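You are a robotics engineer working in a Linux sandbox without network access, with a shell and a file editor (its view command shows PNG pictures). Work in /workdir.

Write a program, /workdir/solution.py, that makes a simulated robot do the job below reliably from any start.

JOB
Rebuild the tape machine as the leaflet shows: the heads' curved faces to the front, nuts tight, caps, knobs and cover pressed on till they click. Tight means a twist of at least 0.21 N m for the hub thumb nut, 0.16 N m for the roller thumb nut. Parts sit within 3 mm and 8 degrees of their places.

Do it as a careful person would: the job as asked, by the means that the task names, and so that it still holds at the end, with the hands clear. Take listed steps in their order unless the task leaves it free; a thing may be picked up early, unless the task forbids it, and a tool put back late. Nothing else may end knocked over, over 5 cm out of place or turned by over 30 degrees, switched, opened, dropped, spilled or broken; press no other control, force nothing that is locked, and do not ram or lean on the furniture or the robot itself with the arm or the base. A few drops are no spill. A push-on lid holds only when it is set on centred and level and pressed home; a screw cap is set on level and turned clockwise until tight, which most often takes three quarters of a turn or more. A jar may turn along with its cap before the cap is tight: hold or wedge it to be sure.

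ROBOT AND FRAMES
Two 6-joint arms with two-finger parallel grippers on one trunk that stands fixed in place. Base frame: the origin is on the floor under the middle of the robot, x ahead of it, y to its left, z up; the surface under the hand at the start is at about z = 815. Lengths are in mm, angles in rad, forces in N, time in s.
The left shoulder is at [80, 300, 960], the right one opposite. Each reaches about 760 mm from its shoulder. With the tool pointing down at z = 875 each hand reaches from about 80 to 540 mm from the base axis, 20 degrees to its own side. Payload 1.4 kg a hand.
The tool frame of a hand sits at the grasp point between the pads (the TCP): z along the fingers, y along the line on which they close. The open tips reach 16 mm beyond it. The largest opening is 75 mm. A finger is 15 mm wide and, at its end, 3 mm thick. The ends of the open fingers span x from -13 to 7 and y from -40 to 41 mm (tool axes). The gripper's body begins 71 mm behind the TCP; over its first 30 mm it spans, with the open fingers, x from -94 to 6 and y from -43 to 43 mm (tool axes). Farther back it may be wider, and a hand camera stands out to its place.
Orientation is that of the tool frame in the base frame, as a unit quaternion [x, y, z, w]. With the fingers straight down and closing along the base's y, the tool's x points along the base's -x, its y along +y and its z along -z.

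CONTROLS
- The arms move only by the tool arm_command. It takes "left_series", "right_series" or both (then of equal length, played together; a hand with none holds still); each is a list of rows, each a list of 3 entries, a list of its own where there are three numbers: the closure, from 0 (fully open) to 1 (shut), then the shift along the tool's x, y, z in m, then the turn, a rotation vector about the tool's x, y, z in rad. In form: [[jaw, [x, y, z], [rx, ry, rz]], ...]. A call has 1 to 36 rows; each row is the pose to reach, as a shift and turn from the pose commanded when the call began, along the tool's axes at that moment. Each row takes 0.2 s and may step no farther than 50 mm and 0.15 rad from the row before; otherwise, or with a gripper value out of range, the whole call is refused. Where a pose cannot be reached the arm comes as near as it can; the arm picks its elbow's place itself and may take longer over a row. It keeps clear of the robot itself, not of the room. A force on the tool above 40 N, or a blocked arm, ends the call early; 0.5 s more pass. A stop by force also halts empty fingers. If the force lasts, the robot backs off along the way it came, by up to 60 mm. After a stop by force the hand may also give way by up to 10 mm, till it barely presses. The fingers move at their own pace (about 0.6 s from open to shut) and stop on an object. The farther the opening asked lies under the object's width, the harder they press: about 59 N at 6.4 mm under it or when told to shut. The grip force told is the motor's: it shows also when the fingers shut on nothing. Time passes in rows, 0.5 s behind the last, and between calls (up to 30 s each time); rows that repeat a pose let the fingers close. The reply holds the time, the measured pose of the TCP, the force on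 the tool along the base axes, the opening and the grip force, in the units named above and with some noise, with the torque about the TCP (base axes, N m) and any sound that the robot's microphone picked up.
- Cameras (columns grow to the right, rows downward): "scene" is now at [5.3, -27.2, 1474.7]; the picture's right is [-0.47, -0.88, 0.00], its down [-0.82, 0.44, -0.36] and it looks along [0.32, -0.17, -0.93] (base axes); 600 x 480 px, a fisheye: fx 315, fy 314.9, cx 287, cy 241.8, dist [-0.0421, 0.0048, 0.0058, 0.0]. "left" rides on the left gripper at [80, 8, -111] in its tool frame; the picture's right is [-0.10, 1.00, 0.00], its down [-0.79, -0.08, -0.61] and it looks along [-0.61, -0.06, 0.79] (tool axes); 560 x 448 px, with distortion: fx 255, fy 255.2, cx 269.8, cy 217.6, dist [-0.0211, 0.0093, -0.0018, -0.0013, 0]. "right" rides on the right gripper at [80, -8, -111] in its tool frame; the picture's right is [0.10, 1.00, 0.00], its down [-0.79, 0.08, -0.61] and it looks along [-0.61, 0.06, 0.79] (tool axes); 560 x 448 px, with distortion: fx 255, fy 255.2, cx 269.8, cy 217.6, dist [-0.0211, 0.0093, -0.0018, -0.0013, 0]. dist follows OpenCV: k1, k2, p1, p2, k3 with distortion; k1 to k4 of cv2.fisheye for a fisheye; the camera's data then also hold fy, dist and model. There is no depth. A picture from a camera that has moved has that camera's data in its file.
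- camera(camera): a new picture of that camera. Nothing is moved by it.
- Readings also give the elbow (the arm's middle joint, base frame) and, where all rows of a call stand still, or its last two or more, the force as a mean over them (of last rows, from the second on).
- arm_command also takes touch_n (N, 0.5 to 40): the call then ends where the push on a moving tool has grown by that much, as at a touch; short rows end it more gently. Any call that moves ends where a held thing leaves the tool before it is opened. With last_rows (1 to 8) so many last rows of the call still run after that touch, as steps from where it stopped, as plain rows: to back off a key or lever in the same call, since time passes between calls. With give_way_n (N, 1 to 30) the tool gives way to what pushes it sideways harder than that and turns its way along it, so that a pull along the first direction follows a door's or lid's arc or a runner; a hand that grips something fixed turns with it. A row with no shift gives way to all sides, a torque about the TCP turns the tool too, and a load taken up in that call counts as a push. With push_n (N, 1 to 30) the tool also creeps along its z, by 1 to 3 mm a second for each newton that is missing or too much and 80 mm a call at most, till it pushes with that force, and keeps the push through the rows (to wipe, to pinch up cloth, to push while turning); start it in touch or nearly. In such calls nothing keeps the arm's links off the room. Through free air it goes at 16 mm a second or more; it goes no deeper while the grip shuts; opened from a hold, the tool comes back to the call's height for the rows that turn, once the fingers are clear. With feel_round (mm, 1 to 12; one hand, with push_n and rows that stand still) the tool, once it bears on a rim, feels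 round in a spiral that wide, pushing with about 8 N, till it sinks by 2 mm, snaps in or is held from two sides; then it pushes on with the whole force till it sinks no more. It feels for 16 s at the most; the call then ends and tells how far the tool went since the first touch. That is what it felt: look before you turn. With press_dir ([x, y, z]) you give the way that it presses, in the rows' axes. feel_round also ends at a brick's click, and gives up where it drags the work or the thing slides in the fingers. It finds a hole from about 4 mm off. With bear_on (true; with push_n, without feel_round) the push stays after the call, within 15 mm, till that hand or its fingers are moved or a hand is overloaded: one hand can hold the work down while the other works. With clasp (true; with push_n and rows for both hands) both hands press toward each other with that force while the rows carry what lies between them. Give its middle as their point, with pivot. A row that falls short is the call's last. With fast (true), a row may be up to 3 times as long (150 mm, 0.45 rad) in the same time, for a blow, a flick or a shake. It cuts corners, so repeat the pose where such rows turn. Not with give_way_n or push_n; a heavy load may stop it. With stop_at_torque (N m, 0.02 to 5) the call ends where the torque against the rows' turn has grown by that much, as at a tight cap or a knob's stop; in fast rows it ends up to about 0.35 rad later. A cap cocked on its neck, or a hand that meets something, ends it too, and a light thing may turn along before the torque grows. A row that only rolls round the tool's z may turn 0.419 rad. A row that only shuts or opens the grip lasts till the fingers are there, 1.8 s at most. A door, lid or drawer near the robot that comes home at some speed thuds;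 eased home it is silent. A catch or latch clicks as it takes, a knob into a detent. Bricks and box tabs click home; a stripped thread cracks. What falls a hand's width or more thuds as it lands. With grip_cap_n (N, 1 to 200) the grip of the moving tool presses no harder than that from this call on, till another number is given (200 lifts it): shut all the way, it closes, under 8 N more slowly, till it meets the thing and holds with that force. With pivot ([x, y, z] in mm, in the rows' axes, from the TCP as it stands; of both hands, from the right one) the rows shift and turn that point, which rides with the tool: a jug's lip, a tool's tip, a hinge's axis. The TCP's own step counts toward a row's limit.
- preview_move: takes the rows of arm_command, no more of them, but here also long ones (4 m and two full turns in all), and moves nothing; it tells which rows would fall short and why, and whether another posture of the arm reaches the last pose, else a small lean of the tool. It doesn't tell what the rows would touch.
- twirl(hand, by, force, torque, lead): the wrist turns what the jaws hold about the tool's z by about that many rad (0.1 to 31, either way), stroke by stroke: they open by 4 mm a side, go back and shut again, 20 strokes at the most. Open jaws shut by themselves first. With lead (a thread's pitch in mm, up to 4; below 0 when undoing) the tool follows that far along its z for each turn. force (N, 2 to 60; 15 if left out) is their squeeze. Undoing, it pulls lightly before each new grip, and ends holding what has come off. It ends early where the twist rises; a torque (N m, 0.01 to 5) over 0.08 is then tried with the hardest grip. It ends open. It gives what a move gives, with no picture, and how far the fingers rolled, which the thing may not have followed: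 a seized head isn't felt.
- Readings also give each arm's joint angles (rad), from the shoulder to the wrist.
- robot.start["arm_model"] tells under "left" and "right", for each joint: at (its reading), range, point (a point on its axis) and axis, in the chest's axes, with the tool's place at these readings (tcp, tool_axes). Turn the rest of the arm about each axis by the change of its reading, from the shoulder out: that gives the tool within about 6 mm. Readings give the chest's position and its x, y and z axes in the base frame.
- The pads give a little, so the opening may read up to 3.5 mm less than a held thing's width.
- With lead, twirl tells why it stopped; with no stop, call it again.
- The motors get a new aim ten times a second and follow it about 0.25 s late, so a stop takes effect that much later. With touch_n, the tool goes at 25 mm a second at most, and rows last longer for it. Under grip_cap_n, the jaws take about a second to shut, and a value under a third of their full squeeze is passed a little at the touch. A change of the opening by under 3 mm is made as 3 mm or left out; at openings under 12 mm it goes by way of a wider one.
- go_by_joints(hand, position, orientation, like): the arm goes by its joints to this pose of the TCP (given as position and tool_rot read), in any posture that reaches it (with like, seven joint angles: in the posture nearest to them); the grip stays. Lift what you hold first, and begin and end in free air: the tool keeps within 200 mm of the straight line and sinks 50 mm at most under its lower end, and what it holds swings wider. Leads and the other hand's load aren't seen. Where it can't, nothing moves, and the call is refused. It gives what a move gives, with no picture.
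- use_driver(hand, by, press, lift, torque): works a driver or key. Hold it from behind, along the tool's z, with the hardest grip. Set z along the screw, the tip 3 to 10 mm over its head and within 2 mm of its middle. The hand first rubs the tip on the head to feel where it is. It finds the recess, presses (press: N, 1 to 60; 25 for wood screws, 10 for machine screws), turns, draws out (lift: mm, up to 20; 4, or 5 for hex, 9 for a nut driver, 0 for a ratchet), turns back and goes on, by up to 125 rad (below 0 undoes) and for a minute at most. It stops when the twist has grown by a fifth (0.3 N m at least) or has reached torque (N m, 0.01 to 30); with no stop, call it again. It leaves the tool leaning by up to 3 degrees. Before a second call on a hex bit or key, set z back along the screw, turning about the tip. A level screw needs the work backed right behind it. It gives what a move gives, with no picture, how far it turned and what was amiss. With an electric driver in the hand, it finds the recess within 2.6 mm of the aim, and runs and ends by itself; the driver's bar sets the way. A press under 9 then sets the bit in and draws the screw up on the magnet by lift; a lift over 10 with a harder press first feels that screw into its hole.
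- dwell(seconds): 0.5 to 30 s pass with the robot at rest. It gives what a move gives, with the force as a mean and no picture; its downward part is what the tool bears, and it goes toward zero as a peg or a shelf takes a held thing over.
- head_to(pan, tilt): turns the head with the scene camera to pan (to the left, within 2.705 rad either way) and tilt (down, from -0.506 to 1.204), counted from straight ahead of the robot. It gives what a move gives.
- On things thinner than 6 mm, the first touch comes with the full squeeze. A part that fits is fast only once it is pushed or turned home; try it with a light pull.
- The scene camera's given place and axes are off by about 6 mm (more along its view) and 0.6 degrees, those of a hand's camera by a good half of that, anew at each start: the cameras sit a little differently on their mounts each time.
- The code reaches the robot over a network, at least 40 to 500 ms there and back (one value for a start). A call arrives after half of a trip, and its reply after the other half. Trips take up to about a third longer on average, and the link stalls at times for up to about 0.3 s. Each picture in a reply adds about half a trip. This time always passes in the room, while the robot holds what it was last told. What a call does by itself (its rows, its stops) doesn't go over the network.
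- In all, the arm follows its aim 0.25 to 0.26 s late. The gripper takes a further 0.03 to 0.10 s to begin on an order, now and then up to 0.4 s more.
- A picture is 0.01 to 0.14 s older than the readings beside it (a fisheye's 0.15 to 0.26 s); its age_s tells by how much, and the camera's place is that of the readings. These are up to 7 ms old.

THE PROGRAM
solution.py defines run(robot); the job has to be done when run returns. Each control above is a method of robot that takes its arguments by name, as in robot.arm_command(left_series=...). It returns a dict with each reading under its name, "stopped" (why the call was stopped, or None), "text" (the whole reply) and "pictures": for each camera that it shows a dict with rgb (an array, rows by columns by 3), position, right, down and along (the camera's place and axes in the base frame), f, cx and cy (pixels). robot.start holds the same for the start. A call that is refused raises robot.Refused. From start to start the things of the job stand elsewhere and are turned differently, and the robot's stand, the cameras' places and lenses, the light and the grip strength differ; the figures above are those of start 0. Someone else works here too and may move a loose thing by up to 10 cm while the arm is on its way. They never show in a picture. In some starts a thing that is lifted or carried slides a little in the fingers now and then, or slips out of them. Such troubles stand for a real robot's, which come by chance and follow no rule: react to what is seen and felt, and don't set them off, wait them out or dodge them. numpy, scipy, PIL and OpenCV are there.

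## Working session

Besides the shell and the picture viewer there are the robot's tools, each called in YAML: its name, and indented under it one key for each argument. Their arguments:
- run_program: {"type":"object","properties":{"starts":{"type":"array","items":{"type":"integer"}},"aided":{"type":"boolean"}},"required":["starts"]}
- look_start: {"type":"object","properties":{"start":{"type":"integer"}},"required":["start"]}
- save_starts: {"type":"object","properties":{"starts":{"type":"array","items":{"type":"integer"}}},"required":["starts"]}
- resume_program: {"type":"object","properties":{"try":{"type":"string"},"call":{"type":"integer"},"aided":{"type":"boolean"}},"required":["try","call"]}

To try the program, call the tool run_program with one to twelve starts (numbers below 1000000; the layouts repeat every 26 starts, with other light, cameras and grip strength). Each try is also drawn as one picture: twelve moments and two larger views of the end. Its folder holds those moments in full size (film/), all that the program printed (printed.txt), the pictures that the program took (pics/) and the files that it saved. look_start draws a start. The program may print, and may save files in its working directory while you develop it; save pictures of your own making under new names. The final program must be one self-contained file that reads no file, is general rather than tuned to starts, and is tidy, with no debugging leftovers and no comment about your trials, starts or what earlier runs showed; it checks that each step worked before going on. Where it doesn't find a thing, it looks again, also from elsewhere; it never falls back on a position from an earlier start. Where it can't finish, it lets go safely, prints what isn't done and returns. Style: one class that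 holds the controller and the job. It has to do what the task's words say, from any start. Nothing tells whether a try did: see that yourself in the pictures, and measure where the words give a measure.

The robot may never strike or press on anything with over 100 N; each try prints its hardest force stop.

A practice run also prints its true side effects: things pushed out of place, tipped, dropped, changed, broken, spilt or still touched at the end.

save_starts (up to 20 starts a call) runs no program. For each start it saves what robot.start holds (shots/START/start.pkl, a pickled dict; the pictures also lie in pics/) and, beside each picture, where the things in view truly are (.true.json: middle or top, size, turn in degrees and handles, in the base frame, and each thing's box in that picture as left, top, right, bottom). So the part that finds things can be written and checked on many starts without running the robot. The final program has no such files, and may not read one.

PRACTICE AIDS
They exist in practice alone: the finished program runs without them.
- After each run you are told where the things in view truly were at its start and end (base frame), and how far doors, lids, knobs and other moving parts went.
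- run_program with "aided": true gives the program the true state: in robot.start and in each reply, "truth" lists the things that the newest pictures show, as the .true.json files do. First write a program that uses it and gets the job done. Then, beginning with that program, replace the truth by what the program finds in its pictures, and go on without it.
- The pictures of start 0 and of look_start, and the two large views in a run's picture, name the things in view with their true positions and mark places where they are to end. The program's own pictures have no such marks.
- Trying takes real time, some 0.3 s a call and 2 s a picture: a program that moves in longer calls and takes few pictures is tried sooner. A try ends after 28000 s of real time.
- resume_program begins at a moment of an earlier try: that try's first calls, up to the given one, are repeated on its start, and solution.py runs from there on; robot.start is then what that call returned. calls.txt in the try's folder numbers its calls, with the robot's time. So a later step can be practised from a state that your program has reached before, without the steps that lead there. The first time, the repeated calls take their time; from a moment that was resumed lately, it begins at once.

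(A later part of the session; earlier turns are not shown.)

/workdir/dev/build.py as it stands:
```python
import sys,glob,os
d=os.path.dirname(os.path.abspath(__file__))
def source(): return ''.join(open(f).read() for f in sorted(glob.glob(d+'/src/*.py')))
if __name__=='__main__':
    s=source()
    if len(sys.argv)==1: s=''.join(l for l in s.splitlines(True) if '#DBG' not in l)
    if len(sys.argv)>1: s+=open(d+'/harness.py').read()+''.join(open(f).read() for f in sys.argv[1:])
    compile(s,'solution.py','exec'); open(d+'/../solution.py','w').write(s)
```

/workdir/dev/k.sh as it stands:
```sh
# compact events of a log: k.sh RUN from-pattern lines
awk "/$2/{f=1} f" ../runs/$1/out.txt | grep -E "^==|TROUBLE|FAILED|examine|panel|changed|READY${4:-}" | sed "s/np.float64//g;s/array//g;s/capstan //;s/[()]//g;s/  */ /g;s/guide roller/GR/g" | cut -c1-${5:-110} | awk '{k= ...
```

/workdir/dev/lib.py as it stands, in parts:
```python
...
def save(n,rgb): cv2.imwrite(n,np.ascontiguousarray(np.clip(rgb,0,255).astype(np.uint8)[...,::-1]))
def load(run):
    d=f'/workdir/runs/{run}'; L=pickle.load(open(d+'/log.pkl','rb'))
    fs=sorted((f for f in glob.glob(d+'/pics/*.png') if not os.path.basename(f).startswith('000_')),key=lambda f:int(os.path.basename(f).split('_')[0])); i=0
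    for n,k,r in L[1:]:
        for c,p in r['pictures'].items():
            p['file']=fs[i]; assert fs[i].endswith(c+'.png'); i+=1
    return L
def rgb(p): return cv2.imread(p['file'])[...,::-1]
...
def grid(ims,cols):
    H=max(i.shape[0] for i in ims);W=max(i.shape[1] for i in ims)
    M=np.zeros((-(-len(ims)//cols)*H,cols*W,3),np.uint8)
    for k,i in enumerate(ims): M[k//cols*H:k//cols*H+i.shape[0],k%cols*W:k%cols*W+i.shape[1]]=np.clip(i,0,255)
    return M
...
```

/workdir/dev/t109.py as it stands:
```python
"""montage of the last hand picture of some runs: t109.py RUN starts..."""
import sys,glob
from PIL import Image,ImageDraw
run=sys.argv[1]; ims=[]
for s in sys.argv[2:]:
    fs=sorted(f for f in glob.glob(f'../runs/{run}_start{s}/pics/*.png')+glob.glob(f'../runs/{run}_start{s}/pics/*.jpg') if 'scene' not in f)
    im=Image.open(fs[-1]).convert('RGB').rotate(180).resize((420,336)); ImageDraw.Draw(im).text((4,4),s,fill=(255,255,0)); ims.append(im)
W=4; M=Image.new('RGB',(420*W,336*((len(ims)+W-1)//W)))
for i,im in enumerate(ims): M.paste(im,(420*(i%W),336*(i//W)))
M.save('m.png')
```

```bash
cd /workdir/dev; cp final_054.py ../solution.py; ./k.sh 055_start342 "==" 60 | cut -c1-200; echo ------; ./k.sh 055_start1013 "==" 60 | cut -c1-200; diff final_054.py final_055.py
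```

```text
== erase head 106.0 32 [-40. 304.] True 'left', 0.0, 0.1, 'pitch', 0.0, ''
== record head 139.6 46 [-166. 277.] True 'left', 1.0, 1.3, 'pitch', -0.1, ''
== playback head 208.2 73 [-57. 250.] True 'left', 0.3, 5.8, 'pitch', 0.5, ''
== pinch roller 244.4 87 [ 162. -356.] True 'right', 0.5, 1.9, 'pitch', 0.5, ''
 changed pinch roller [ 162. -356.]
== pinch roller 256.2 90 [ 119. -389.] True 'right', 0.6, 1.5, 'pitch', 0.3, ''
== sleeve 294.2 106 [127. 268.] True 'left', 0.2, 0.3, 'pitch', 0.4, ''
== roller thumb nut 340.4 123 [ -60. -338.] True 'right', 0.0, 0.0, 'pitch', 0.1, ''
 TROUBLE 365.0 stopped in row 6 right hand: the held thing left the tool; the commanded pose is now the measur
 examine 144 True roller thumb nut [0 0 1] [ -59. -337. -75.] -0.0 58 64 
 examine 146 True roller thumb nut [0 0 1] [ -59. -337. -75.] 0.0 59 64 
 examine 148 True roller thumb nut [0 0 1] [ -59. -337. -75.] 0.0 53 64 
== roller thumb nut 409.3 149 [ -59. -337.] True 'right', 0.2, 0.2, 'pitch', 0.1, ''
 TROUBLE 431.1 stopped in row 9 right hand: the held thing left the tool; the commanded pose is now the measur
 examine 169 True roller thumb nut [ 0 0 -1] [-102. -335. -75.] 0.0 57 67 
 examine 171 True roller thumb nut [ 0 0 -1] [-102. -336. -75.] -0.0 63 75 
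 examine 173 True roller thumb nut [ 0 0 -1] [-103. -337. -75.] 0.0 88 97 
== roller thumb nut [ 0 0 -1] 474.1 174 [-103. -337.] True 'right', 0.4, 0.4, 'pitch', 0.0, ''
== regrip roller thumb nut right 491.3 180 -2.0 0.0 0.88 0.0 [ 60. -440. -75.] 1.5380026581404649
== regrip roller thumb nut right 506.9 188 -1.0 -0.68 0.88 0.07 [-120. -360. -75.] 3.829592987719672
== regrip roller thumb nut right 526.8 196 0.0 -0.69 0.0 0.0 [ 10. -150. 0.] 1.4650326082426381
 examine 209 True roller thumb nut [-1 0 0] [-96. -51. 0.] -3.1 63 88 
 examine 212 True roller thumb nut [0 0 1] [-100. -51. 0.] 0.0 59 62 
 examine 215 True roller thumb nut [0 0 1] [-100. -50. 0.] 0.0 60 64 
== roller thumb nut 581.8 216 [-100. -50.] True 'left', 0.0, 0.1, 'pitch', 0.2, ''
 TROUBLE 1297.1 no head cover was found
FAILED head cover no head cover was found
== GR 1801.0 578 [-174. -103.] True 'right', 0.5, 1.3, 'pitch', 0.0, ''
== GR 1854.8 599 [-160. 70.] True 'left', 0.7, 1.7, 'pitch', -0.2, ''
== roller cap 1897.3 614 [-115. 327.] True 'left', 0.2, 0.3, 'pitch', 0.0, ''
== roller cap 1933.2 630 [ -86. -418.] True 'right', 0.2, 0.2, 'pitch', 0.0, ''
== reel table 1972.8 647 [ 109. -249.] True 'right', 0.6, 2.1, 'pitch', 0.5, ''
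== reel table 2020.4 667 [245. 256.] True 'left', 1.6, 9.2, 'pitch', 0.8, ''
== hub adaptor 2063.6 683 [139. 425.] True 'left', 1.0, 1.6, 'pitch', 0.5, ''
== hub adaptor 2095.4 697 [ 33. -361.] True 'right', 0.2, 0.4, 'pitch', 0.4, ''
== hub thumb nut 2132.9 712 [ -90. -217.] True 'right', 0.8, 1.9, 'pitch', -0.5, ''
== hub thumb nut 2346.3 772 [ 59. 274.] True 'left', 0.1, 0.2, 'pitch', 0.3, ''
== level knob 2504.9 812 [-98. 374.] True 'left', 0.2, 0.2, 'pitch', 0.0, ''
== level knob 2539.8 828 [ -37. -450.] True 'right', 0.4, 0.5, 'pitch', 0.4, ''
------
== push pinch roller 68.9 28 [-142. 15.] 'left', -1.45, False, [ 0., -1.], 135, 46, 6.0, [-0.11, 0.12, 0.99]
== rake left 68.9 28 [-136. -334. -75.] inf
== aside head cover 68.9 28 [-136. -334.] 'left', 3.3, 4.1, [-100., 380., -75.]
== push pinch roller 140.4 42 [-142. 15.] 'left', -1.45, False, [ 0., -1.], 135, 61, 6.0, [-0.11, 0.12, 0.99]
== rake left 140.4 42 [-101. 382. -75.] 0.4282784199243496
== push pinch roller 167.8 48 [-142. 15.] 'left', -0.62, True, [ 0., -1.], 135, 102, 3.0, [-0. , -0.22, 0.98]
== push pinch roller 216.5 62 [-149. -100.] 'left', -0.6, True, [ 0., -1.], 120.0, 66, 4.9, [ 0.12, -0. , 0.99
== push sleeve 251.2 74 [-182. 142.] 'left', -1.45, False, [0., 1.], 135.0, 55, 6.7, [0.32, 0.33, 0.89]
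== regrip head cover left 251.2 74 -1 0.99 0.12 0.0 [ 90. 150. 0.] 0.9108118213070084
== push sleeve 275.1 82 [-182. 142.] 'left', -1.45, True, [0., 1.], 135.0, 78, 6.7, [0.32, 0.33, 0.89]
== regrip head cover left 307.2 94 -1.0 0.13 0.98 0.0 [ 90. 150. 0.] 0.9018710109737611
READY 332.8 25 MISS sleeve[-181 142]; MISS pinch roller[-141 15]; MISS head cover[-137 -333]; EXTRA pinch roll
== erase head 332.8 104 [-19. 365.] True 'left', 0.0, 0.1, 'pitch', 0.0, ''
== record head 360.4 117 [-130. 314.] True 'left', 0.2, 4.3, 'pitch', -0.3, ''
== playback head 394.9 132 [ 40. 218.] True 'left', 3.4, 8.4, 'pitch', -0.5, ''
== playback head 431.3 147 [-43. -34.] True 'right', 0.1, 0.2, 'pitch', 0.2, ''
 changed playback head [-37. -37.]
== playback head 444.4 151 [-37. -37.] True 'left', 4.9, 5.0, 'pitch', -0.1, ''
 changed playback head [-43. -36.]
== playback head 457.7 155 [-43. -36.] True 'right', 0.1, 0.2, 'pitch', 0.2, ''
== pinch roller 493.4 171 [-151. -214.] True 'right', 4.7, 6.3, 'pitch', -0.6, ''
== pinch roller 530.5 185 [-66. -94.] True 'right', 0.0, 0.9, 'pitch', 0.0, ''
== sleeve 558.6 198 [-178. 273.] True 'left', 0.2, 0.4, 'pitch', -0.3, ''
 TROUBLE 595.5 the sleeve did not go onto its post
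 examine 221 True sleeve [0 0 1] [-99. -49. 0.] 0.0 62 67 T[ 1. -0. 0.] 0
 examine 223 True sleeve [0 0 1] [-99. -49. 0.] 0.0 58 67 T[ 1. -0. 0.] 0
== sleeve 623.8 226 [-99. -49.] True 'right', 0.0, 0.0, 'pitch', 0.0, ''
== roller thumb nut 658.2 240 [ -26. -230.] True 'right', 0.4, 0.5, 'pitch', -0.1, ''
 changed roller thumb nut [ -26. -230.]
 examine 246 True roller thumb nut [0 0 1] [-101. -254. -75.] -0.0 58 64 
 examine 248 True roller thumb nut [0 0 1] [-101. -254. -75.] -0.0 58 64 
== roller thumb nut 693.5 251 [-101. -254.] True 'left', 0.0, 0.0, 'pitch', 0.1, ''
 examine 307 False head cover [ 0 0 -1] [194. 181. -75.] 1.5 88 140 
 examine 309 False head cover [0 1 0] [181. 183. -75.] 1.5 144 166 
 examine 311 True head cover [ 0 0 -1] [183. 181. -75.] 1.5 121 171 
== head cover [ 0 0 -1] 923.7 312 [183. 181.] True 'left', 4.3, 4.3, 'pitch', 0.3, ''
 TROUBLE 950.7 the fingers did not come down round the head cover
== head cover [ 0 0 -1] 952.6 321 [196. 179.] True 'left', 2.8, 2.8, 'pitch', 0.4, ''
== regrip head cover left 963.7 327 -2.0 0.39 0.98 0.0 [ 20. 150. 0.] 1.4391644662213838
 TROUBLE 973.5 stopped in row 8 left hand: the force on the tool passed its limit at 42 N the readings are fro
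== regrip head cover left 974.4 332 -2.0 0.39 0.98 0.0 [ 90. 150. 0.] 1.8768944434225565
== regrip head cover left 994.8 342 -1.0 -0.44 0.98 0.0 [-120. 400. -75.] 1.197126821814348
 examine 356 True head cover [ 0 0 -1] [-107. 21. 0.] 0.0 76 183 
 examine 358 True head cover [ 0 0 -1] [-107. 21. 0.] 0.0 34 138 
== head cover [ 0 0 -1] 1060.6 361 [-107. 21.] True 'right', 0.1, 0.1, 'pitch', 0.2, ''
 changed head cover [-107. 21.]
 examine 370 True head cover [0 0 1] [-214. -129. -75.] 0.0 45 87 
 examine 372 False head cover [0 0 1] [-209. -126. -75.] -0.0 46 80 
 examine 374 True head cover [0 0 1] [-212. -118. -75.] -0.0 61 94 
== head cover 1108.7 375 [-212. -118.] True None
== push head cover 1125.5 377 [-212. -118.] False
== push head cover 1125.5 377 [-212. -118.] False
 TROUBLE 1144.8 no hand could take hold of the head cover
 examine 383 True head cover [0 0 1] [-184. 71. -75.] 2.6 116 123 
 examine 385 True head cover [0 0 1] [-184. 71. -75.] 2.6 63 63 
== head cover 1175.8 388 [-184. 71.] True None
== push head cover 1190.9 390 [-183. 75.] False
== push head cover 1190.9 390 [-183. 75.] False
 TROUBLE 1208.9 no hand could take hold of the head cover
== head cover 1210.8 394 [-183. 75.] True None
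1372c1372,1375
<         """Bring the list of things on the table up to date with a picture.  Returns those that it shows."""
---
>         """Bring the list of things on the table up to date with a picture.  Returns those that it shows.
> 
>         A part that is gone from its place after another has fallen may have been knocked over by that.
>         """
1384c1387,1388
<             gaps = [apart(part, best) for part in loose]
---
>             matches = [match for match in matches if match.score > 0.3 * best.score]
>             gaps = [apart(part, best) * (1 if any(match.kind.upright is part.kind.upright for match in matches) else 2) for part in loose]
1386c1390,1392
<             matches = matches if part.suspect else matches[:len(KINDS)]
---
>             matches = [match for match in matches if part.suspect or match.kind is match.kind.upright]
>             if not matches:
>                 continue
1388,1389c1394,1395
<                 match.share = match.score > 0.3 * best.score and self.fit_standing(view, part, match.pose, (3, 3, 1, 0.15), match.kind).share
<                 match.worth = max(match.score / best.score, 0) + 1.5 * match.share
---
>                 match.share = self.fit_standing(view, part, match.pose, (3, 3, 1, 0.15), match.kind).share
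>                 match.worth = match.score / best.score + 1.5 * match.share
1406c1412
<             if match.score > 0 and (sharpness > 0.6 * part.sharpness or match.kind.upright is not part.kind.upright):
---
>             if sharpness > 0.6 * part.sharpness or match.kind.upright is not part.kind.upright:
1415c1421
<                     self.forget(part, lost=False)
---
>                     self.forget(part, lost=bool(self.lost) and len(self.loose_parts(part.kind.upright)) <= self.wanted(part.kind))
1583a1590
>                     inspected.clear()
```

```bash
cd /workdir/dev; ls ../runs/055_start342 | head; grep -n -i "cover" ../runs/055_start342/out.txt | cut -c1-220 | head -30; echo; grep -n -i "cover" ../runs/055_start1013/out.txt | cut -c1-200 | sed -n 1,60p | tail -35
```

```text
calls.txt
film
film.png
log.pkl
out.txt
pics
printed.txt
solution.py
state_ready.pkl
views.pkl
182:  search ['head cover'] 0 1212
183:  search ['head cover'] 1 159
184:  search ['head cover'] 2 116
185:  search ['head cover'] 3 116
186:  search ['head cover'] 4 105
187:  search ['head cover'] 5 105
188:  search ['head cover'] 6 105
189:  search ['head cover'] 7 105
190:  search ['head cover'] 8 105
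191:  search ['head cover'] 9 105
192:  search ['head cover'] 10 105
193:  search ['head cover'] 11 101
194:  search ['head cover'] 12 101
199:  search ['head cover'] 13 167
200:  search ['head cover'] 14 145
201:  search ['head cover'] 15 128
202:  search ['head cover'] 16 128
203:  search ['head cover'] 17 128
204:  search ['head cover'] 18 128
205:  search ['head cover'] 19 128
206:  search ['head cover'] 20 128
207:  search ['head cover'] 21 128
208:  search ['head cover'] 22 128
209:  search ['head cover'] 23 128
210:  search ['head cover'] 24 128
211:  search ['head cover'] 25 128
216:  search ['head cover'] 26 1939
217:  search ['head cover'] 27 617
218:  search ['head cover'] 28 343
219:  search ['head cover'] 29 171

282:== push head cover 1125.5 377 [-212. -118.] False
283:== push head cover 1125.5 377 [-212. -118.] False
284:== push head cover 1125.5 377 [-212. -118.] False
285:== push head cover 1125.5 377 [-212. -118.] False
286:  TROUBLE 1144.8 no hand could take hold of the head cover
287:  examine 383 True head cover [0 0 1] [-184.   71.  -75.] 2.6 116 123 
288:  examine 385 True head cover [0 0 1] [-184.   71.  -75.] 2.6 63 63 
289:  examine 387 True head cover [0 0 1] [-184.   71.  -75.] 2.6 78 92 
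290:== head cover  1175.8 388 [-184.   71.] True None
291:== push head cover 1190.9 390 [-183.   75.] False
292:== push head cover 1190.9 390 [-183.   75.] False
293:== push head cover 1190.9 390 [-183.   75.] False
294:== push head cover 1190.9 390 [-183.   75.] False
295:== push head cover 1190.9 390 [-183.   75.] False
296:== push head cover 1190.9 390 [-183.   75.] False
297:== push head cover 1190.9 390 [-183.   75.] False
298:  TROUBLE 1208.9 no hand could take hold of the head cover
299:== head cover  1210.8 394 [-183.   75.] True None
300:== push head cover 1219.3 396 [-184.   74.] False
301:== push head cover 1219.3 396 [-184.   74.] False
302:== push head cover 1219.3 396 [-184.   74.] False
303:== push head cover 1219.3 396 [-184.   74.] False
304:== push head cover 1219.3 396 [-184.   74.] False
305:== push head cover 1219.3 396 [-184.   74.] False
306:== push head cover 1219.3 396 [-184.   74.] False
307:  TROUBLE 1237.1 no hand could take hold of the head cover
308:== head cover  1239.0 400 [-212. -118.] True None
309:  TROUBLE 1249.0 no hand could take hold of the head cover
310:== head cover  1250.9 406 [-184.   74.] True None
311:== push head cover 1259.1 408 [-212. -118.] False
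312:== push head cover 1259.1 408 [-212. -118.] False
313:== push head cover 1259.1 408 [-212. -118.] False
314:== push head cover 1259.1 408 [-212. -118.] False
315:== push head cover 1259.1 408 [-212. -118.] False
316:== push head cover 1259.1 408 [-212. -118.] False
```

```bash
cd /workdir/dev; export OMP_NUM_THREADS=1; timeout 200 python3 t109.py 054 348 349 350 351 353 354 355 356 357 358 359 2>&1 | tail -5
```

```text
(no output)
```

```bash
cd /workdir/dev; sed -n 1,14p ../runs/055_start342/out.txt | cut -c1-260; echo ...; sed -n 170,216p ../runs/055_start342/out.txt | cut -c1-200; grep -n "READY" ../runs/055_start342/out.txt | cut -c1-600; ls ../runs | grep -E "start342"
```

```text
  search ['pinch roller'] 0 1965
READY 106.0 4 off guide roller 17
== erase head  106.0 32 [-40. 304.] True ('left', np.float64(0.0), np.float64(0.1), 'pitch', np.float64(0.0), '')
  measure 34 False [5.6 8.  5.1] [ 2.5  3.  -0.2] 91 115
    settle [ 1.96  1.96 -8.42]
    settle [0.11 0.93 2.84]
  measure 37 False [6.3 8.8 5.2] [ 0.6  0.2 -0.2] 86 95
  down [ 0.56  0.65 -1.15]
  grip 23.5 24.0 [ 0.46  1.15 -0.45]
  held 40 True [-0.2 -0.4  0.1] [-0.2 -0.5  1.2  0.1] 78 115 
  peck [6 0] [ 5.72 -0.45  7.39] 9.0 7.9
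  peck [ 1.   -0.25] [ 1.11  0.19 -0.4 ] 7.4 4.2
  IN erase head 2 sight [ 0.54 -0.08 -0.84] across [-0.  1.] middle [ 1.03 -0.15] landed [ 1.11  0.19 -0.4 ] top -1.61
  home [-0.11 -0.13  1.01] [ 1.5 -0.3  4.9]
...
  turn 28.3 h 1.6 twist 0.03 0.03 [ 4.   1.2 -2.8] 24.1 0
  turn 31.0 h 1.0 twist -0.02 0.03 [ 3.9  0.9 -2.4] 24.1 0
  turn 33.8 h 0.4 twist -0.06 0.03 [ 5.   1.2 -3.1] 24.5 0
  turn 35.6 h 0 twist -0.05 0.03 [ 1.4  4.2 -3.8] 24.5 3
  turn 35.7 h 0 twist 0.07 0.03 [ 1.3  3.4 -3.5] 24.1 2
  turn 35.8 h 0 twist 0.11 0.03 [ 2.1  3.5 -3.9] 24.1 1
  turn 35.9 h 0 twist 0.04 0.03 [ 2.4  2.7 -3.3] 24.1 0
  turn 36.4 h 0 twist -0.01 0.02 [ 4.1  0.7 -3. ] 24.1 0
  turn 38.7 h 0 twist -0.06 0.02 [ 2.6  2.4 -3.1] 24.1 3
  turn 38.8 h 0 twist 0.55 0.02 [ 2.1  1.9 -2.2] 24.1 4
  turn 38.9 h 0 twist 0.72 0.02 [ 2.6  2.4 -2.4] 24.5 4
  height 262 True 0.0 felt 0.0 [ 0.3 -0.2] -0.0 64 64 askew [ 0.3 -0.2  0.2] 63 64 
  search ['head cover'] 0 1212
  search ['head cover'] 1 159
  search ['head cover'] 2 116
  search ['head cover'] 3 116
  search ['head cover'] 4 105
  search ['head cover'] 5 105
  search ['head cover'] 6 105
  search ['head cover'] 7 105
  search ['head cover'] 8 105
  search ['head cover'] 9 105
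  search ['head cover'] 10 105
  search ['head cover'] 11 101
  search ['head cover'] 12 101
  top of playback head 318 True [-42. -24.  30.] 89 166 28.63
  top of erase head 321 True [-43.  23.  27.] 48 189 7.31
  top of record head 323 True [-32. -11.  25.] 71 181 16.71
  top of roller thumb nut 325 True [-66. -94.  36.] 39 171 5.34
  search ['head cover'] 13 167
  search ['head cover'] 14 145
  search ['head cover'] 15 128
  search ['head cover'] 16 128
  search ['head cover'] 17 128
  search ['head cover'] 18 128
  search ['head cover'] 19 128
  search ['head cover'] 20 128
  search ['head cover'] 21 128
  search ['head cover'] 22 128
  search ['head cover'] 23 128
  search ['head cover'] 24 128
  search ['head cover'] 25 128
  top of playback head 364 True [-42. -25.  28.] 99 201 29.26
  top of erase head 367 True [-33.  24.  26.] 61 158 14.13
  top of record head 369 True [-41. -10.  28.] 66 196 13.33
  top of roller thumb nut 371 True [-68. -88.  34.] 60 201 10.75
  search ['head cover'] 26 1939
2:READY 106.0 4 off guide roller 17
052_start342
055_start342
```

View /workdir/dev/m.png

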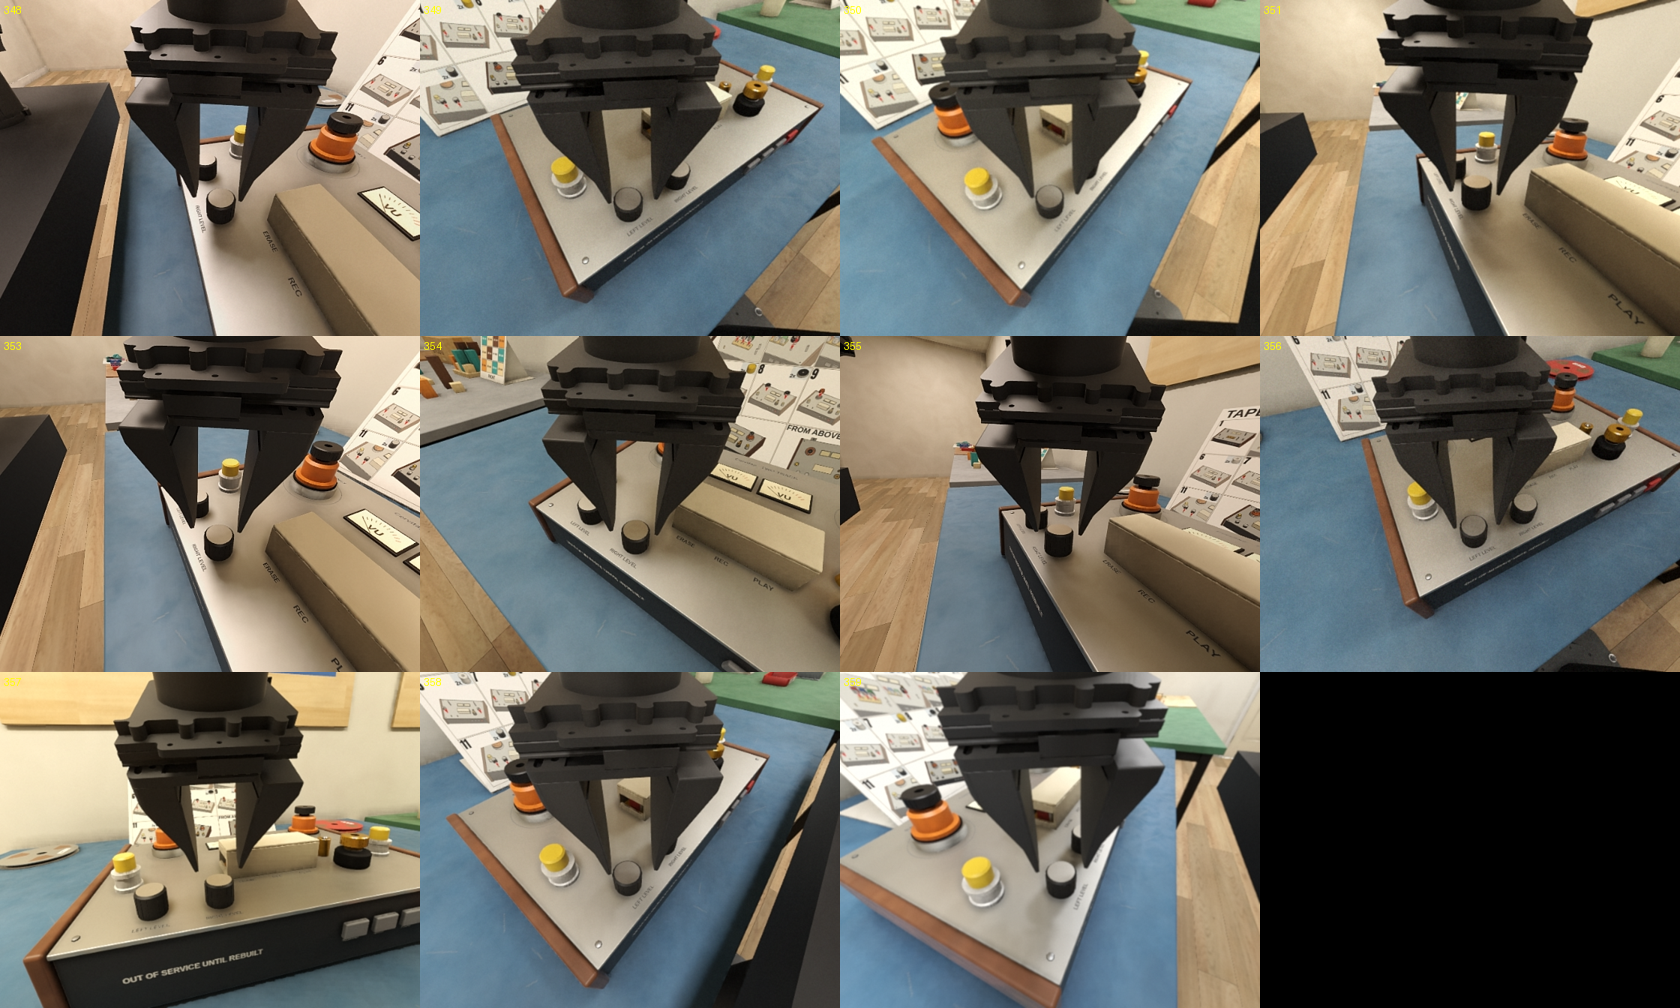

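View /workdir/runs/055_start342/film.png

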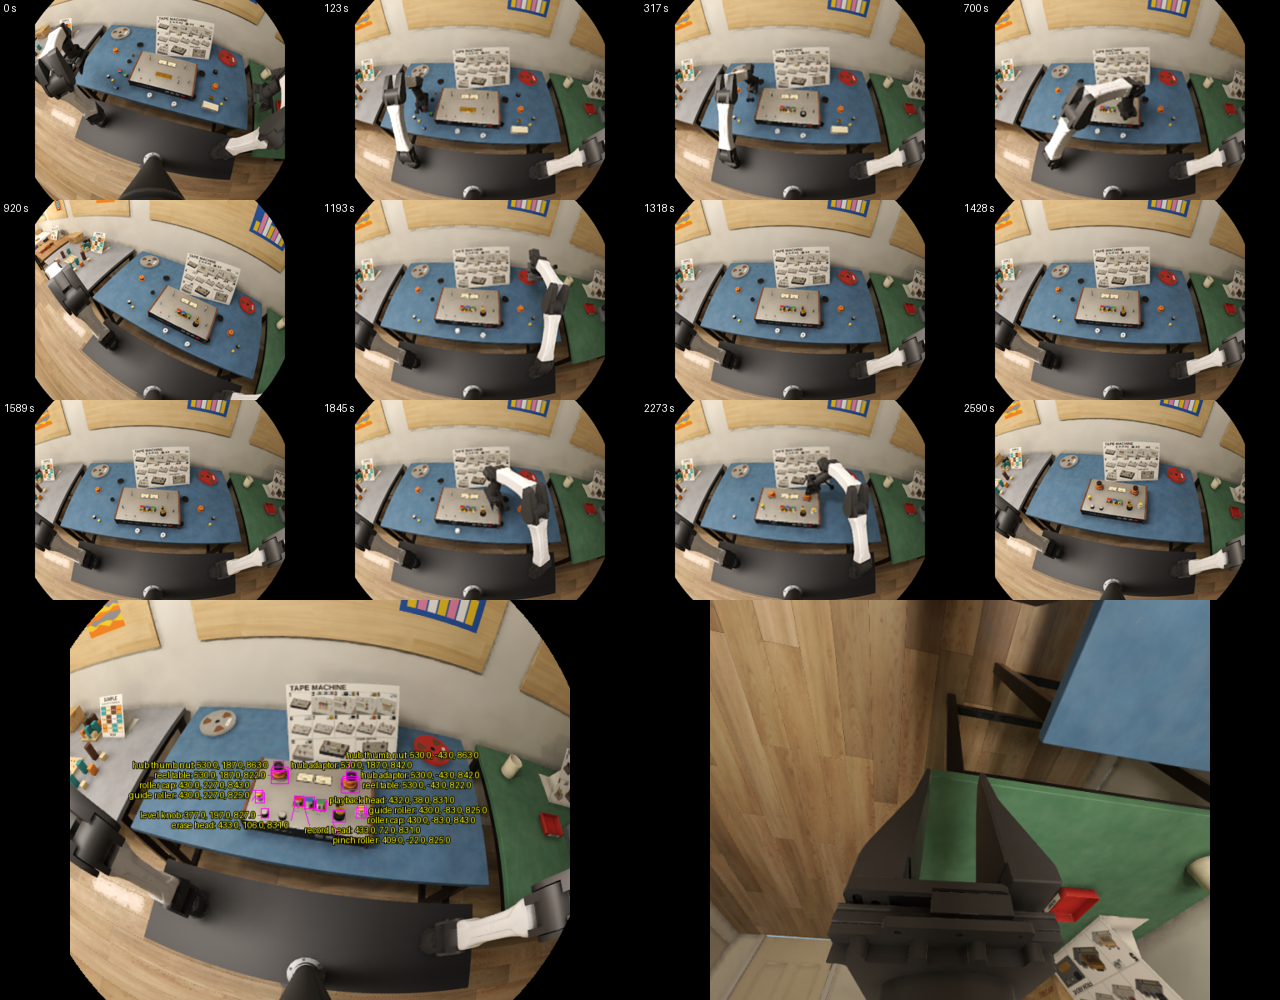

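```bash
cd /workdir/dev; sed -n 60,135p ../runs/055_start342/out.txt | cut -c1-200 | grep -v -E "settle|turn |peck"; sed -n 140,200p ../runs/055_start342/calls.txt | cut -c1-110 | head -5; ls ../runs/055_start342/pics | wc -l; ls ../runs/055_start342/pics | grep scene | grep png | head -30 | tr '\n' ' '; cat lib.py | head -60
```

```text
  measure 95 False [1.7 2.2 1.6] [ 1.3  3.  -0.8] 103 113
  down [ 1.15  3.21 -3.33]
  grip 35.0 36.0 [0.28 0.52 0.43]
  held 98 True [ 1.6  0.7 -0.4] [ 0.1 -0.3 -0.  -0.7] 102 113 
  IN pinch roller 2 sight [ 0.71  0.27 -0.65] across [-0.27  0.96] middle [1.45 0.56] landed [ 2.61  1.   19.79] top -2.66
  home [-0.07  0.43 19.54] [ 0.8  0.7 10. ]
  home [-0.08  0.45  0.58] [2.3 1.7 3.8]
  height 105 True 0.4 felt 0.6 [ 0.9 -0.3] -0.0 89 96 askew [ 3.4  0.5 -2.2] 96 96 T[1. 0. 0.] 0
== capstan sleeve  294.2 106 [127. 268.] True ('left', np.float64(0.2), np.float64(0.3), 'pitch', np.float64(0.4), '')
  measure 108 False [1.9 1.8 2.5] [ 3.6  0.1 -3.2] 62 67
  measure 112 False [2.  1.8 2.4] [ 0.1 -0.6  0.3] 53 67
  down [-0.53 -0.56 -3.22]
  grip 14.6 16.0 [ 1.4  -0.35  2.41]
  held 115 True [ 1.2 -0.2  0.1] [ 0.   0.1 -0.  -0.4] 48 66 
  IN capstan sleeve 4 sight [ 0.78 -0.18 -0.59] across [0.13 0.99] middle [ 1.19 -0.28] landed [ 2.82 -0.5  14.09] top -2.05
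  home [0.27 0.16 0.37] [-0.7 -1.1  3.7]
  height 122 True 0.5 felt 0.4 [ 0.2 -0.1] 0.0 53 56 askew [ 0.6 -0.   0.3] 61 61 T[1. 0. 0.] 0
== roller thumb nut  340.4 123 [ -60. -338.] True ('right', np.float64(0.0), np.float64(0.0), 'pitch', np.float64(0.1), '')
  measure 125 False [0.9 0.5 0.4] [ 0.6  0.5 -0. ] 61 64
  measure 128 False [2.1 1.5 1.2] [-0.1 -0.4  0. ] 58 64
  down [-2.5  -0.5  -2.79]
  grip 24.8 26.0 [0.62 0.39 0.5 ]
  TROUBLE 365.0 stopped in row 6 (right hand): the held thing left the tool; the commanded pose is now the measured one
  search ['roller thumb nut'] 0 6526
  examine 144 True roller thumb nut [0 0 1] [ -59. -337.  -75.] -0.0 58 64 
  examine 146 True roller thumb nut [0 0 1] [ -59. -337.  -75.] 0.0 59 64 
  examine 148 True roller thumb nut [0 0 1] [ -59. -337.  -75.] 0.0 53 64 
== roller thumb nut  409.3 149 [ -59. -337.] True ('right', np.float64(0.2), np.float64(0.2), 'pitch', np.float64(0.1), '')
  measure 150 False [1.9 1.4 1.1] [-0.   0.4 -0.4] 61 64
  measure 153 False [2.2 1.5 1.2] [-0.3 -0.3 -0. ] 61 64
  down [-1.98 -0.44 -1.94]
  grip 24.8 26.0 [-0.49  0.35  0.37]
  TROUBLE 431.1 stopped in row 9 (right hand): the held thing left the tool; the commanded pose is now the measured one
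  search ['roller thumb nut'] 0 5969
  examine 169 True roller thumb nut [ 0  0 -1] [-102. -335.  -75.] 0.0 57 67 
  examine 171 True roller thumb nut [ 0  0 -1] [-102. -336.  -75.] -0.0 63 75 
  examine 173 True roller thumb nut [ 0  0 -1] [-103. -337.  -75.] 0.0 88 97 
== roller thumb nut [ 0  0 -1] 474.1 174 [-103. -337.] True ('right', np.float64(0.4), np.float64(0.4), 'pitch', np.float64(0.0), '')
  measure 175 False [1.9 1.3 1.1] [ 0.9  1.6 -0.2] 90 97
  measure 178 False [2.3 1.3 1.2] [ 0.1 -1.   0.2] 85 97
  down [-1.   -0.97 -1.56]
  grip 24.8 26.0 [ 0.41 -0.29  0.76]
== regrip roller thumb nut right 491.3 180 -2.0 0.0 0.88 0.0 [  60. -440.  -75.] 1.5380026581404649
  held 181 False [0.5 0.2 0.4] [-0.1 -0.6  0.  -0.1] 78 97 
  touch [-0.25  0.26  0.91] [ 0.4 -1.   2.6]
  swung [ 0.6  -1.23 -0.86] [ 1.2  0.2 -0.6] 24.8
  held 187 False [0.1 0.1 2.1] [ 0.4  0.4  0.  -0.1] 67 85 
== regrip roller thumb nut right 506.9 188 -1.0 -0.68 0.88 0.07 [-120. -360.  -75.] 3.829592987719672
  held 189 False [-0.9  0.4  0.3] [ 0.1  0.8  0.  -0.4] 68 85 
  touch [0.37 0.2  0.8 ] [-1.6  0.1  2.9]
  swung [ 1.52 -0.78  0.32] [0.2 0.2 1.2] 24.1
  held 195 False [-5.5  0.9 -6.8] [ 0.1  0.2 -0.  -0.3] 55 64 
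== regrip roller thumb nut right 526.8 196 0.0 -0.69 0.0 0.0 [  10. -150.    0.] 1.4650326082426381
  held 197 True [-0.2  0.1 -0.4] [ 0.2  0.2 -0.  -0.3] 56 64 
  touch [-0.   -0.57 -4.07] [-0.6 -0.5 -0.3]
140 380.3 s head_to
141 381.6 s dwell
142 382.0 s camera
143 395.8 s arm_command
144 396.2 s camera
488
000_scene.png 006_scene.png 009_scene.png 012_scene.png 015_scene.png 166_scene.png 169_scene.png 172_scene.png 193_scene.png 196_scene.png 199_scene.png 308_scene.png 311_scene.png 314_scene.png 353_scene.png 356_scene.png 359_scene.png 400_scene.png 403_scene.png 406_scene.png 450_scene.png 453_scene.png 456_scene.png 477_scene.png 480_scene.png 483_scene.png 513_scene.png 516_scene.png 519_scene.png 560_scene.png """offline: the program's code, plus replay of logged runs"""
import build,pickle,glob,json,os
def say(*a): pass
exec(compile(build.source(),'src','exec'))
np.set_printoptions(precision=2,suppress=True,linewidth=200)
def save(n,rgb): cv2.imwrite(n,np.ascontiguousarray(np.clip(rgb,0,255).astype(np.uint8)[...,::-1]))
def load(run):
    d=f'/workdir/runs/{run}'; L=pickle.load(open(d+'/log.pkl','rb'))
    fs=sorted((f for f in glob.glob(d+'/pics/*.png') if not os.path.basename(f).startswith('000_')),key=lambda f:int(os.path.basename(f).split('_')[0])); i=0
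    for n,k,r in L[1:]:
        for c,p in r['pictures'].items():
            p['file']=fs[i]; assert fs[i].endswith(c+'.png'); i+=1
    return L
def rgb(p): return cv2.imread(p['file'])[...,::-1]
class Refused(Exception): pass
class Replay:
    Refused=Refused
    def __init__(s,run): s.L=load(run); s.start=s.L[0][2]; s.i=0; s.t=0; s.log=[]
    def __getattr__(s,n):
        def f(**k):
            s.i+=1
            if s.i>=len(s.L): raise EOFError
            m,kk,r=s.L[s.i]
            if m!=n: raise EOFError(f'diverged at {s.i}: {m} vs {n}')
            s.t=r.get('time',s.t); s.last=r
            return {**r,'pictures':{c:{**p,'rgb':rgb(p)} for c,p in r['pictures'].items()}}
        return f
def grid(ims,cols):
    H=max(i.shape[0] for i in ims);W=max(i.shape[1] for i in ims)
    M=np.zeros((-(-len(ims)//cols)*H,cols*W,3),np.uint8)
    for k,i in enumerate(ims): M[k//cols*H:k//cols*H+i.shape[0],k%cols*W:k%cols*W+i.shape[1]]=np.clip(i,0,255)
    return M
def cached(n):
    C=pickle.load(open(f'/workdir/dev/cache/{n}.pkl','rb'))
    C['views']=[Record(**{**w,'image':w['image'].astype(np.float32),'hidden':w['hidden'].astype(np.uint8)}) for w in C['views']]
    C['arms']={h:Record(**a) for h,a in C['arms'].items()}
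    return Record(**C)
def crop(v,p,half_mm,size=200,rot=None):
    """crop round a 3D point"""
    c=project(v,np.array([p],float))[0]; dist=np.linalg.norm(v.pose[:3,3]-p); s=half_mm/dist*v.focal[0]/(size/2)
    if rot is None: rot=not v.fisheye
    g=(np.arange(size)-size/2+.5)*s*(-1 if rot else 1)
    m=np.stack(np.broadcast_arrays(c[0]+g[None],c[1]+g[:,None]),-1).astype(np.float32)
    im=cv2.remap(v.image,m[...,0],m[...,1],cv2.INTER_CUBIC)
    return im,(lambda q:(project(v,q)-c)/s*(-1 if rot else 1)+size/2-.5)
def run_views(run):
    L=load(run); V={}
    for i,w in pickle.load(open(f'/workdir/runs/{run}/views.pkl','rb')).items():
        v=Record(**w); p,=L[i][2]['pictures'].values(); v.image=rgb(p).astype(np.float32); v.truth=L[i][2].get('truth'); v.arm=None
        v.hidden=outlines(v,[carried(v.tool,b) for b in gripper_bodies(v.opening)],3) if v.hand else np.zeros(v.image.shape[:2],np.uint8); V[i]=v
    return V
def overlay(v,kind,F,half=None,size=200,label='',more=()):
    im,f=crop(v,F[:3,3]+kind.height/2*UP,half or kind.radius*1.3+8,size); im=np.ascontiguousarray(np.clip(im,0,255).astype(np.uint8))
    for G,col in ((F,(255,0,255)),*((G,(0,255,0)) for G in more)):
        for p in f(carried(G,part_edges(kind,(inverse(G)@v.pose)[:3,3])[:,:3])): cv2.circle(im,(int(round(p[0])),int(round(p[1]))),0,col,1)
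    cv2.putText(im,str(label),(2,11),0,.38,(255,255,0),1); return im
def state(run,tag='ready'):
    d=pickle.load(open(f'/workdir/runs/{run}/state_{tag}.pkl','rb')); J=TapeMachineJob.__new__(TapeMachineJob); vars(J).update(d)
    J.parts=[Record(**{'suspect':False,'handled':False,**p,'votes':{},'kind':KINDS[p['kind']]}) for p in J.parts]; J.shelf=[s for s in J.fixtures if s[4]==420][0]; J.lost=set(); J.surveyed=J.sharpness>0.25
    J.arms={h:Record(**{'setbacks':[],**a,'last_view':Record(**a['last_view'],image=np.zeros((448,560,3)),hidden=np.zeros((448,560),np.uint8))}) for h,a in J.arms.items()}; J.working=J.arms['left']; return J
```

```bash
cd /workdir/dev; cat > t120.py <<'E'
from lib import *
run='055_start342'
L=load(run); ims=[]
for i,(n,k,r) in enumerate(L):
    if i and 'scene' in r['pictures'] and i<290:
        p=r['pictures']['scene']; t=r.get('truth') or []
        c=[x for x in (t if isinstance(t,list) else []) if 'cover' in str(x.get('name',''))]
        print(i,r.get('time'),c[0] if c else None)
        im=np.ascontiguousarray(rgb(p)); cv2.putText(im,f"{i} {r.get('time')}",(4,20),0,.7,(255,255,0),2); ims.append(im)
save('m.png',grid(ims[3::2][:9],3))
for i,(n,k,r) in enumerate(L[:290]):
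    if 'thud' in str(r.get('text','')): print('THUD',i,r.get('time'),n)
E
OMP_NUM_THREADS=1 python3 t120.py | cut -c1-200; sed -n 135,150p ../runs/055_start342/out.txt | cut -c1-160
```

```text
5 None None
8 None None
11 None None
14 None None
136 None None
139 None None
142 None None
161 None None
164 None None
167 None None
267 None None
270 None None
273 None None
THUD 155 431.1 arm_command
  touch [-0.   -0.57 -4.07] [-0.6 -0.5 -0.3]
    settle [1.15 0.35 0.32]
  swung [-0.35 -0.26 -0.32] [ 1.2 -0.6  0.1] 24.1
  held 203 True [1.4 0.1 0.7] [-0.  -0.2 -0.   0. ] 58 64 
  held 205 True [ 0.1 -0.2  0.2] [-0.  -0.  -0.   0.1] 54 64 
  examine 209 True roller thumb nut [-1  0  0] [-96. -51.   0.] -3.1 63 88 
  examine 212 True roller thumb nut [0 0 1] [-100.  -51.    0.] 0.0 59 62 
  examine 215 True roller thumb nut [0 0 1] [-100.  -50.    0.] 0.0 60 64 
== roller thumb nut  581.8 216 [-100.  -50.] True ('left', np.float64(0.0), np.float64(0.1), 'pitch', np.float64(0.2), '')
  measure 219 True [0.1 0.2 0.2] [ 1.3 -0.6  0. ] 64 64
    settle [ 3.36  0.79 -4.86]
    settle [ 0.04 -1.78  1.77]
  measure 222 True [0.1 0.2 0.2] [-0.4 -0.3  0. ] 59 64
  down [-0.69 -0.03 -2.1 ]
  grip 24.5 26.0 [-0.12  0.2   0.62]
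  held 225 True [ 0.7  0.1 -0.3] [-0.   0.1 -0.  -0.4] 53 63 
```

View /workdir/dev/m.png

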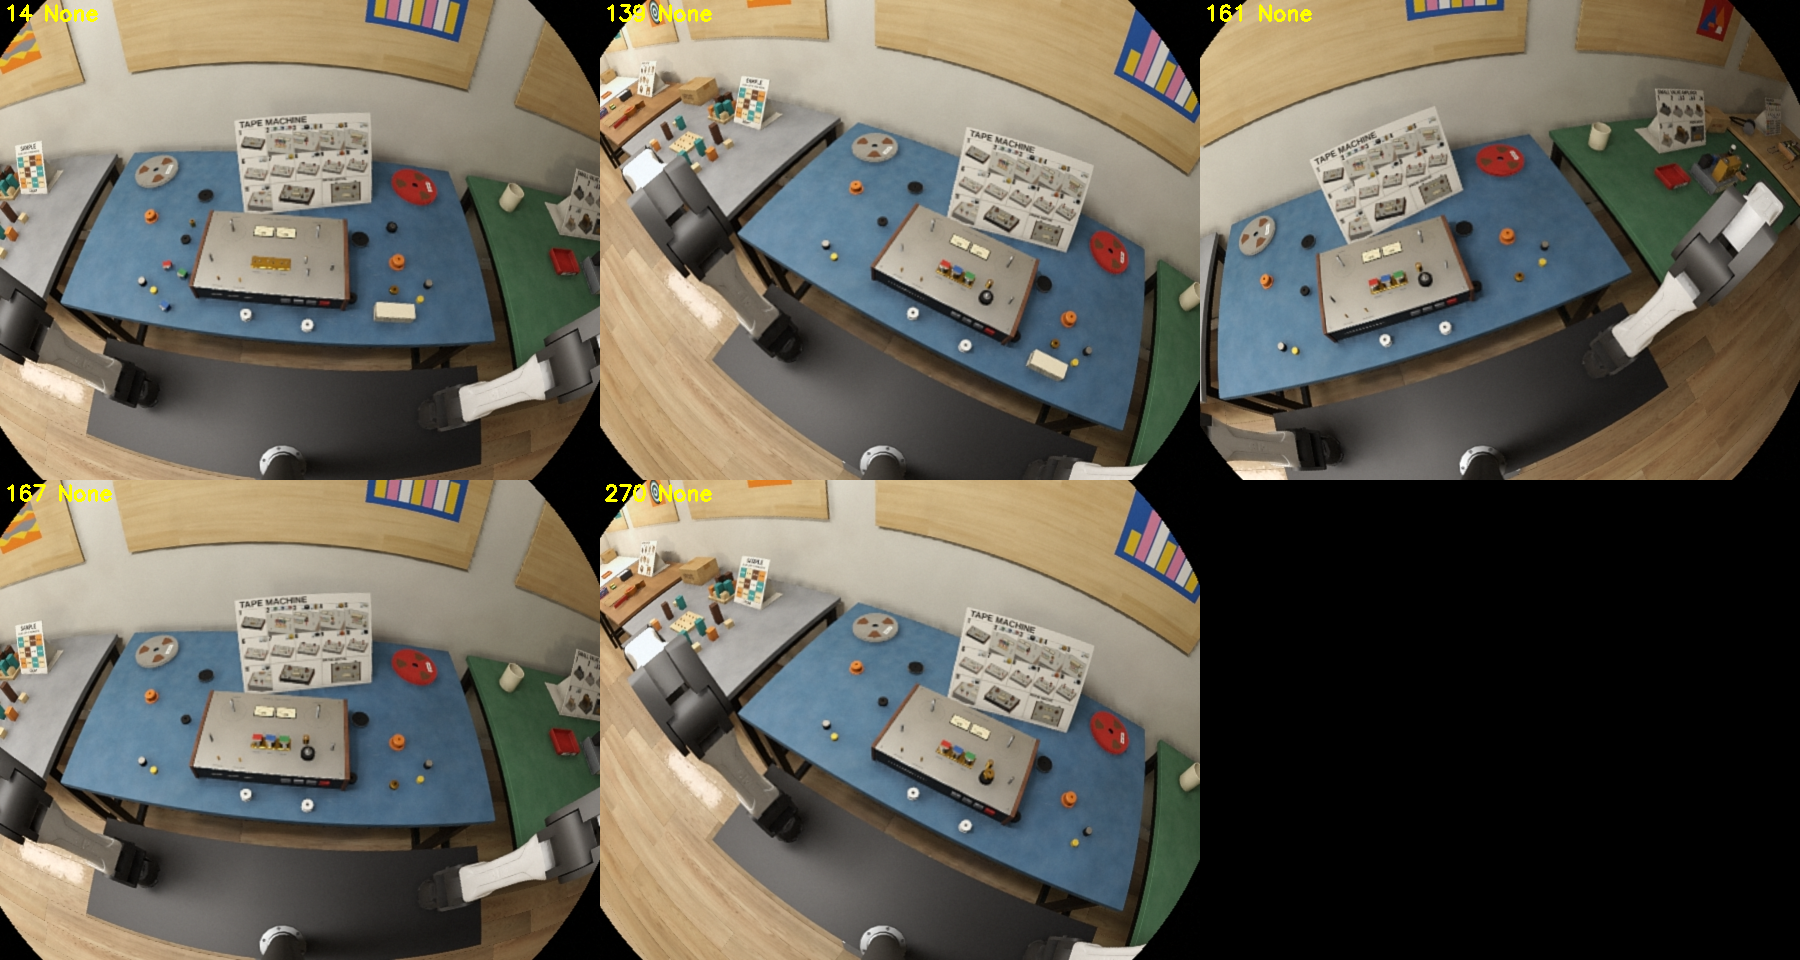

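```bash
cd /workdir/dev; python3 build.py; cmp ../solution.py final_055.py && echo same; python3 -m py_compile ../solution.py && echo ok; grep -n -i -E "truth|open\(|pickle|say\(|debug|imwrite" ../solution.py | head
```

```text
same
ok
```

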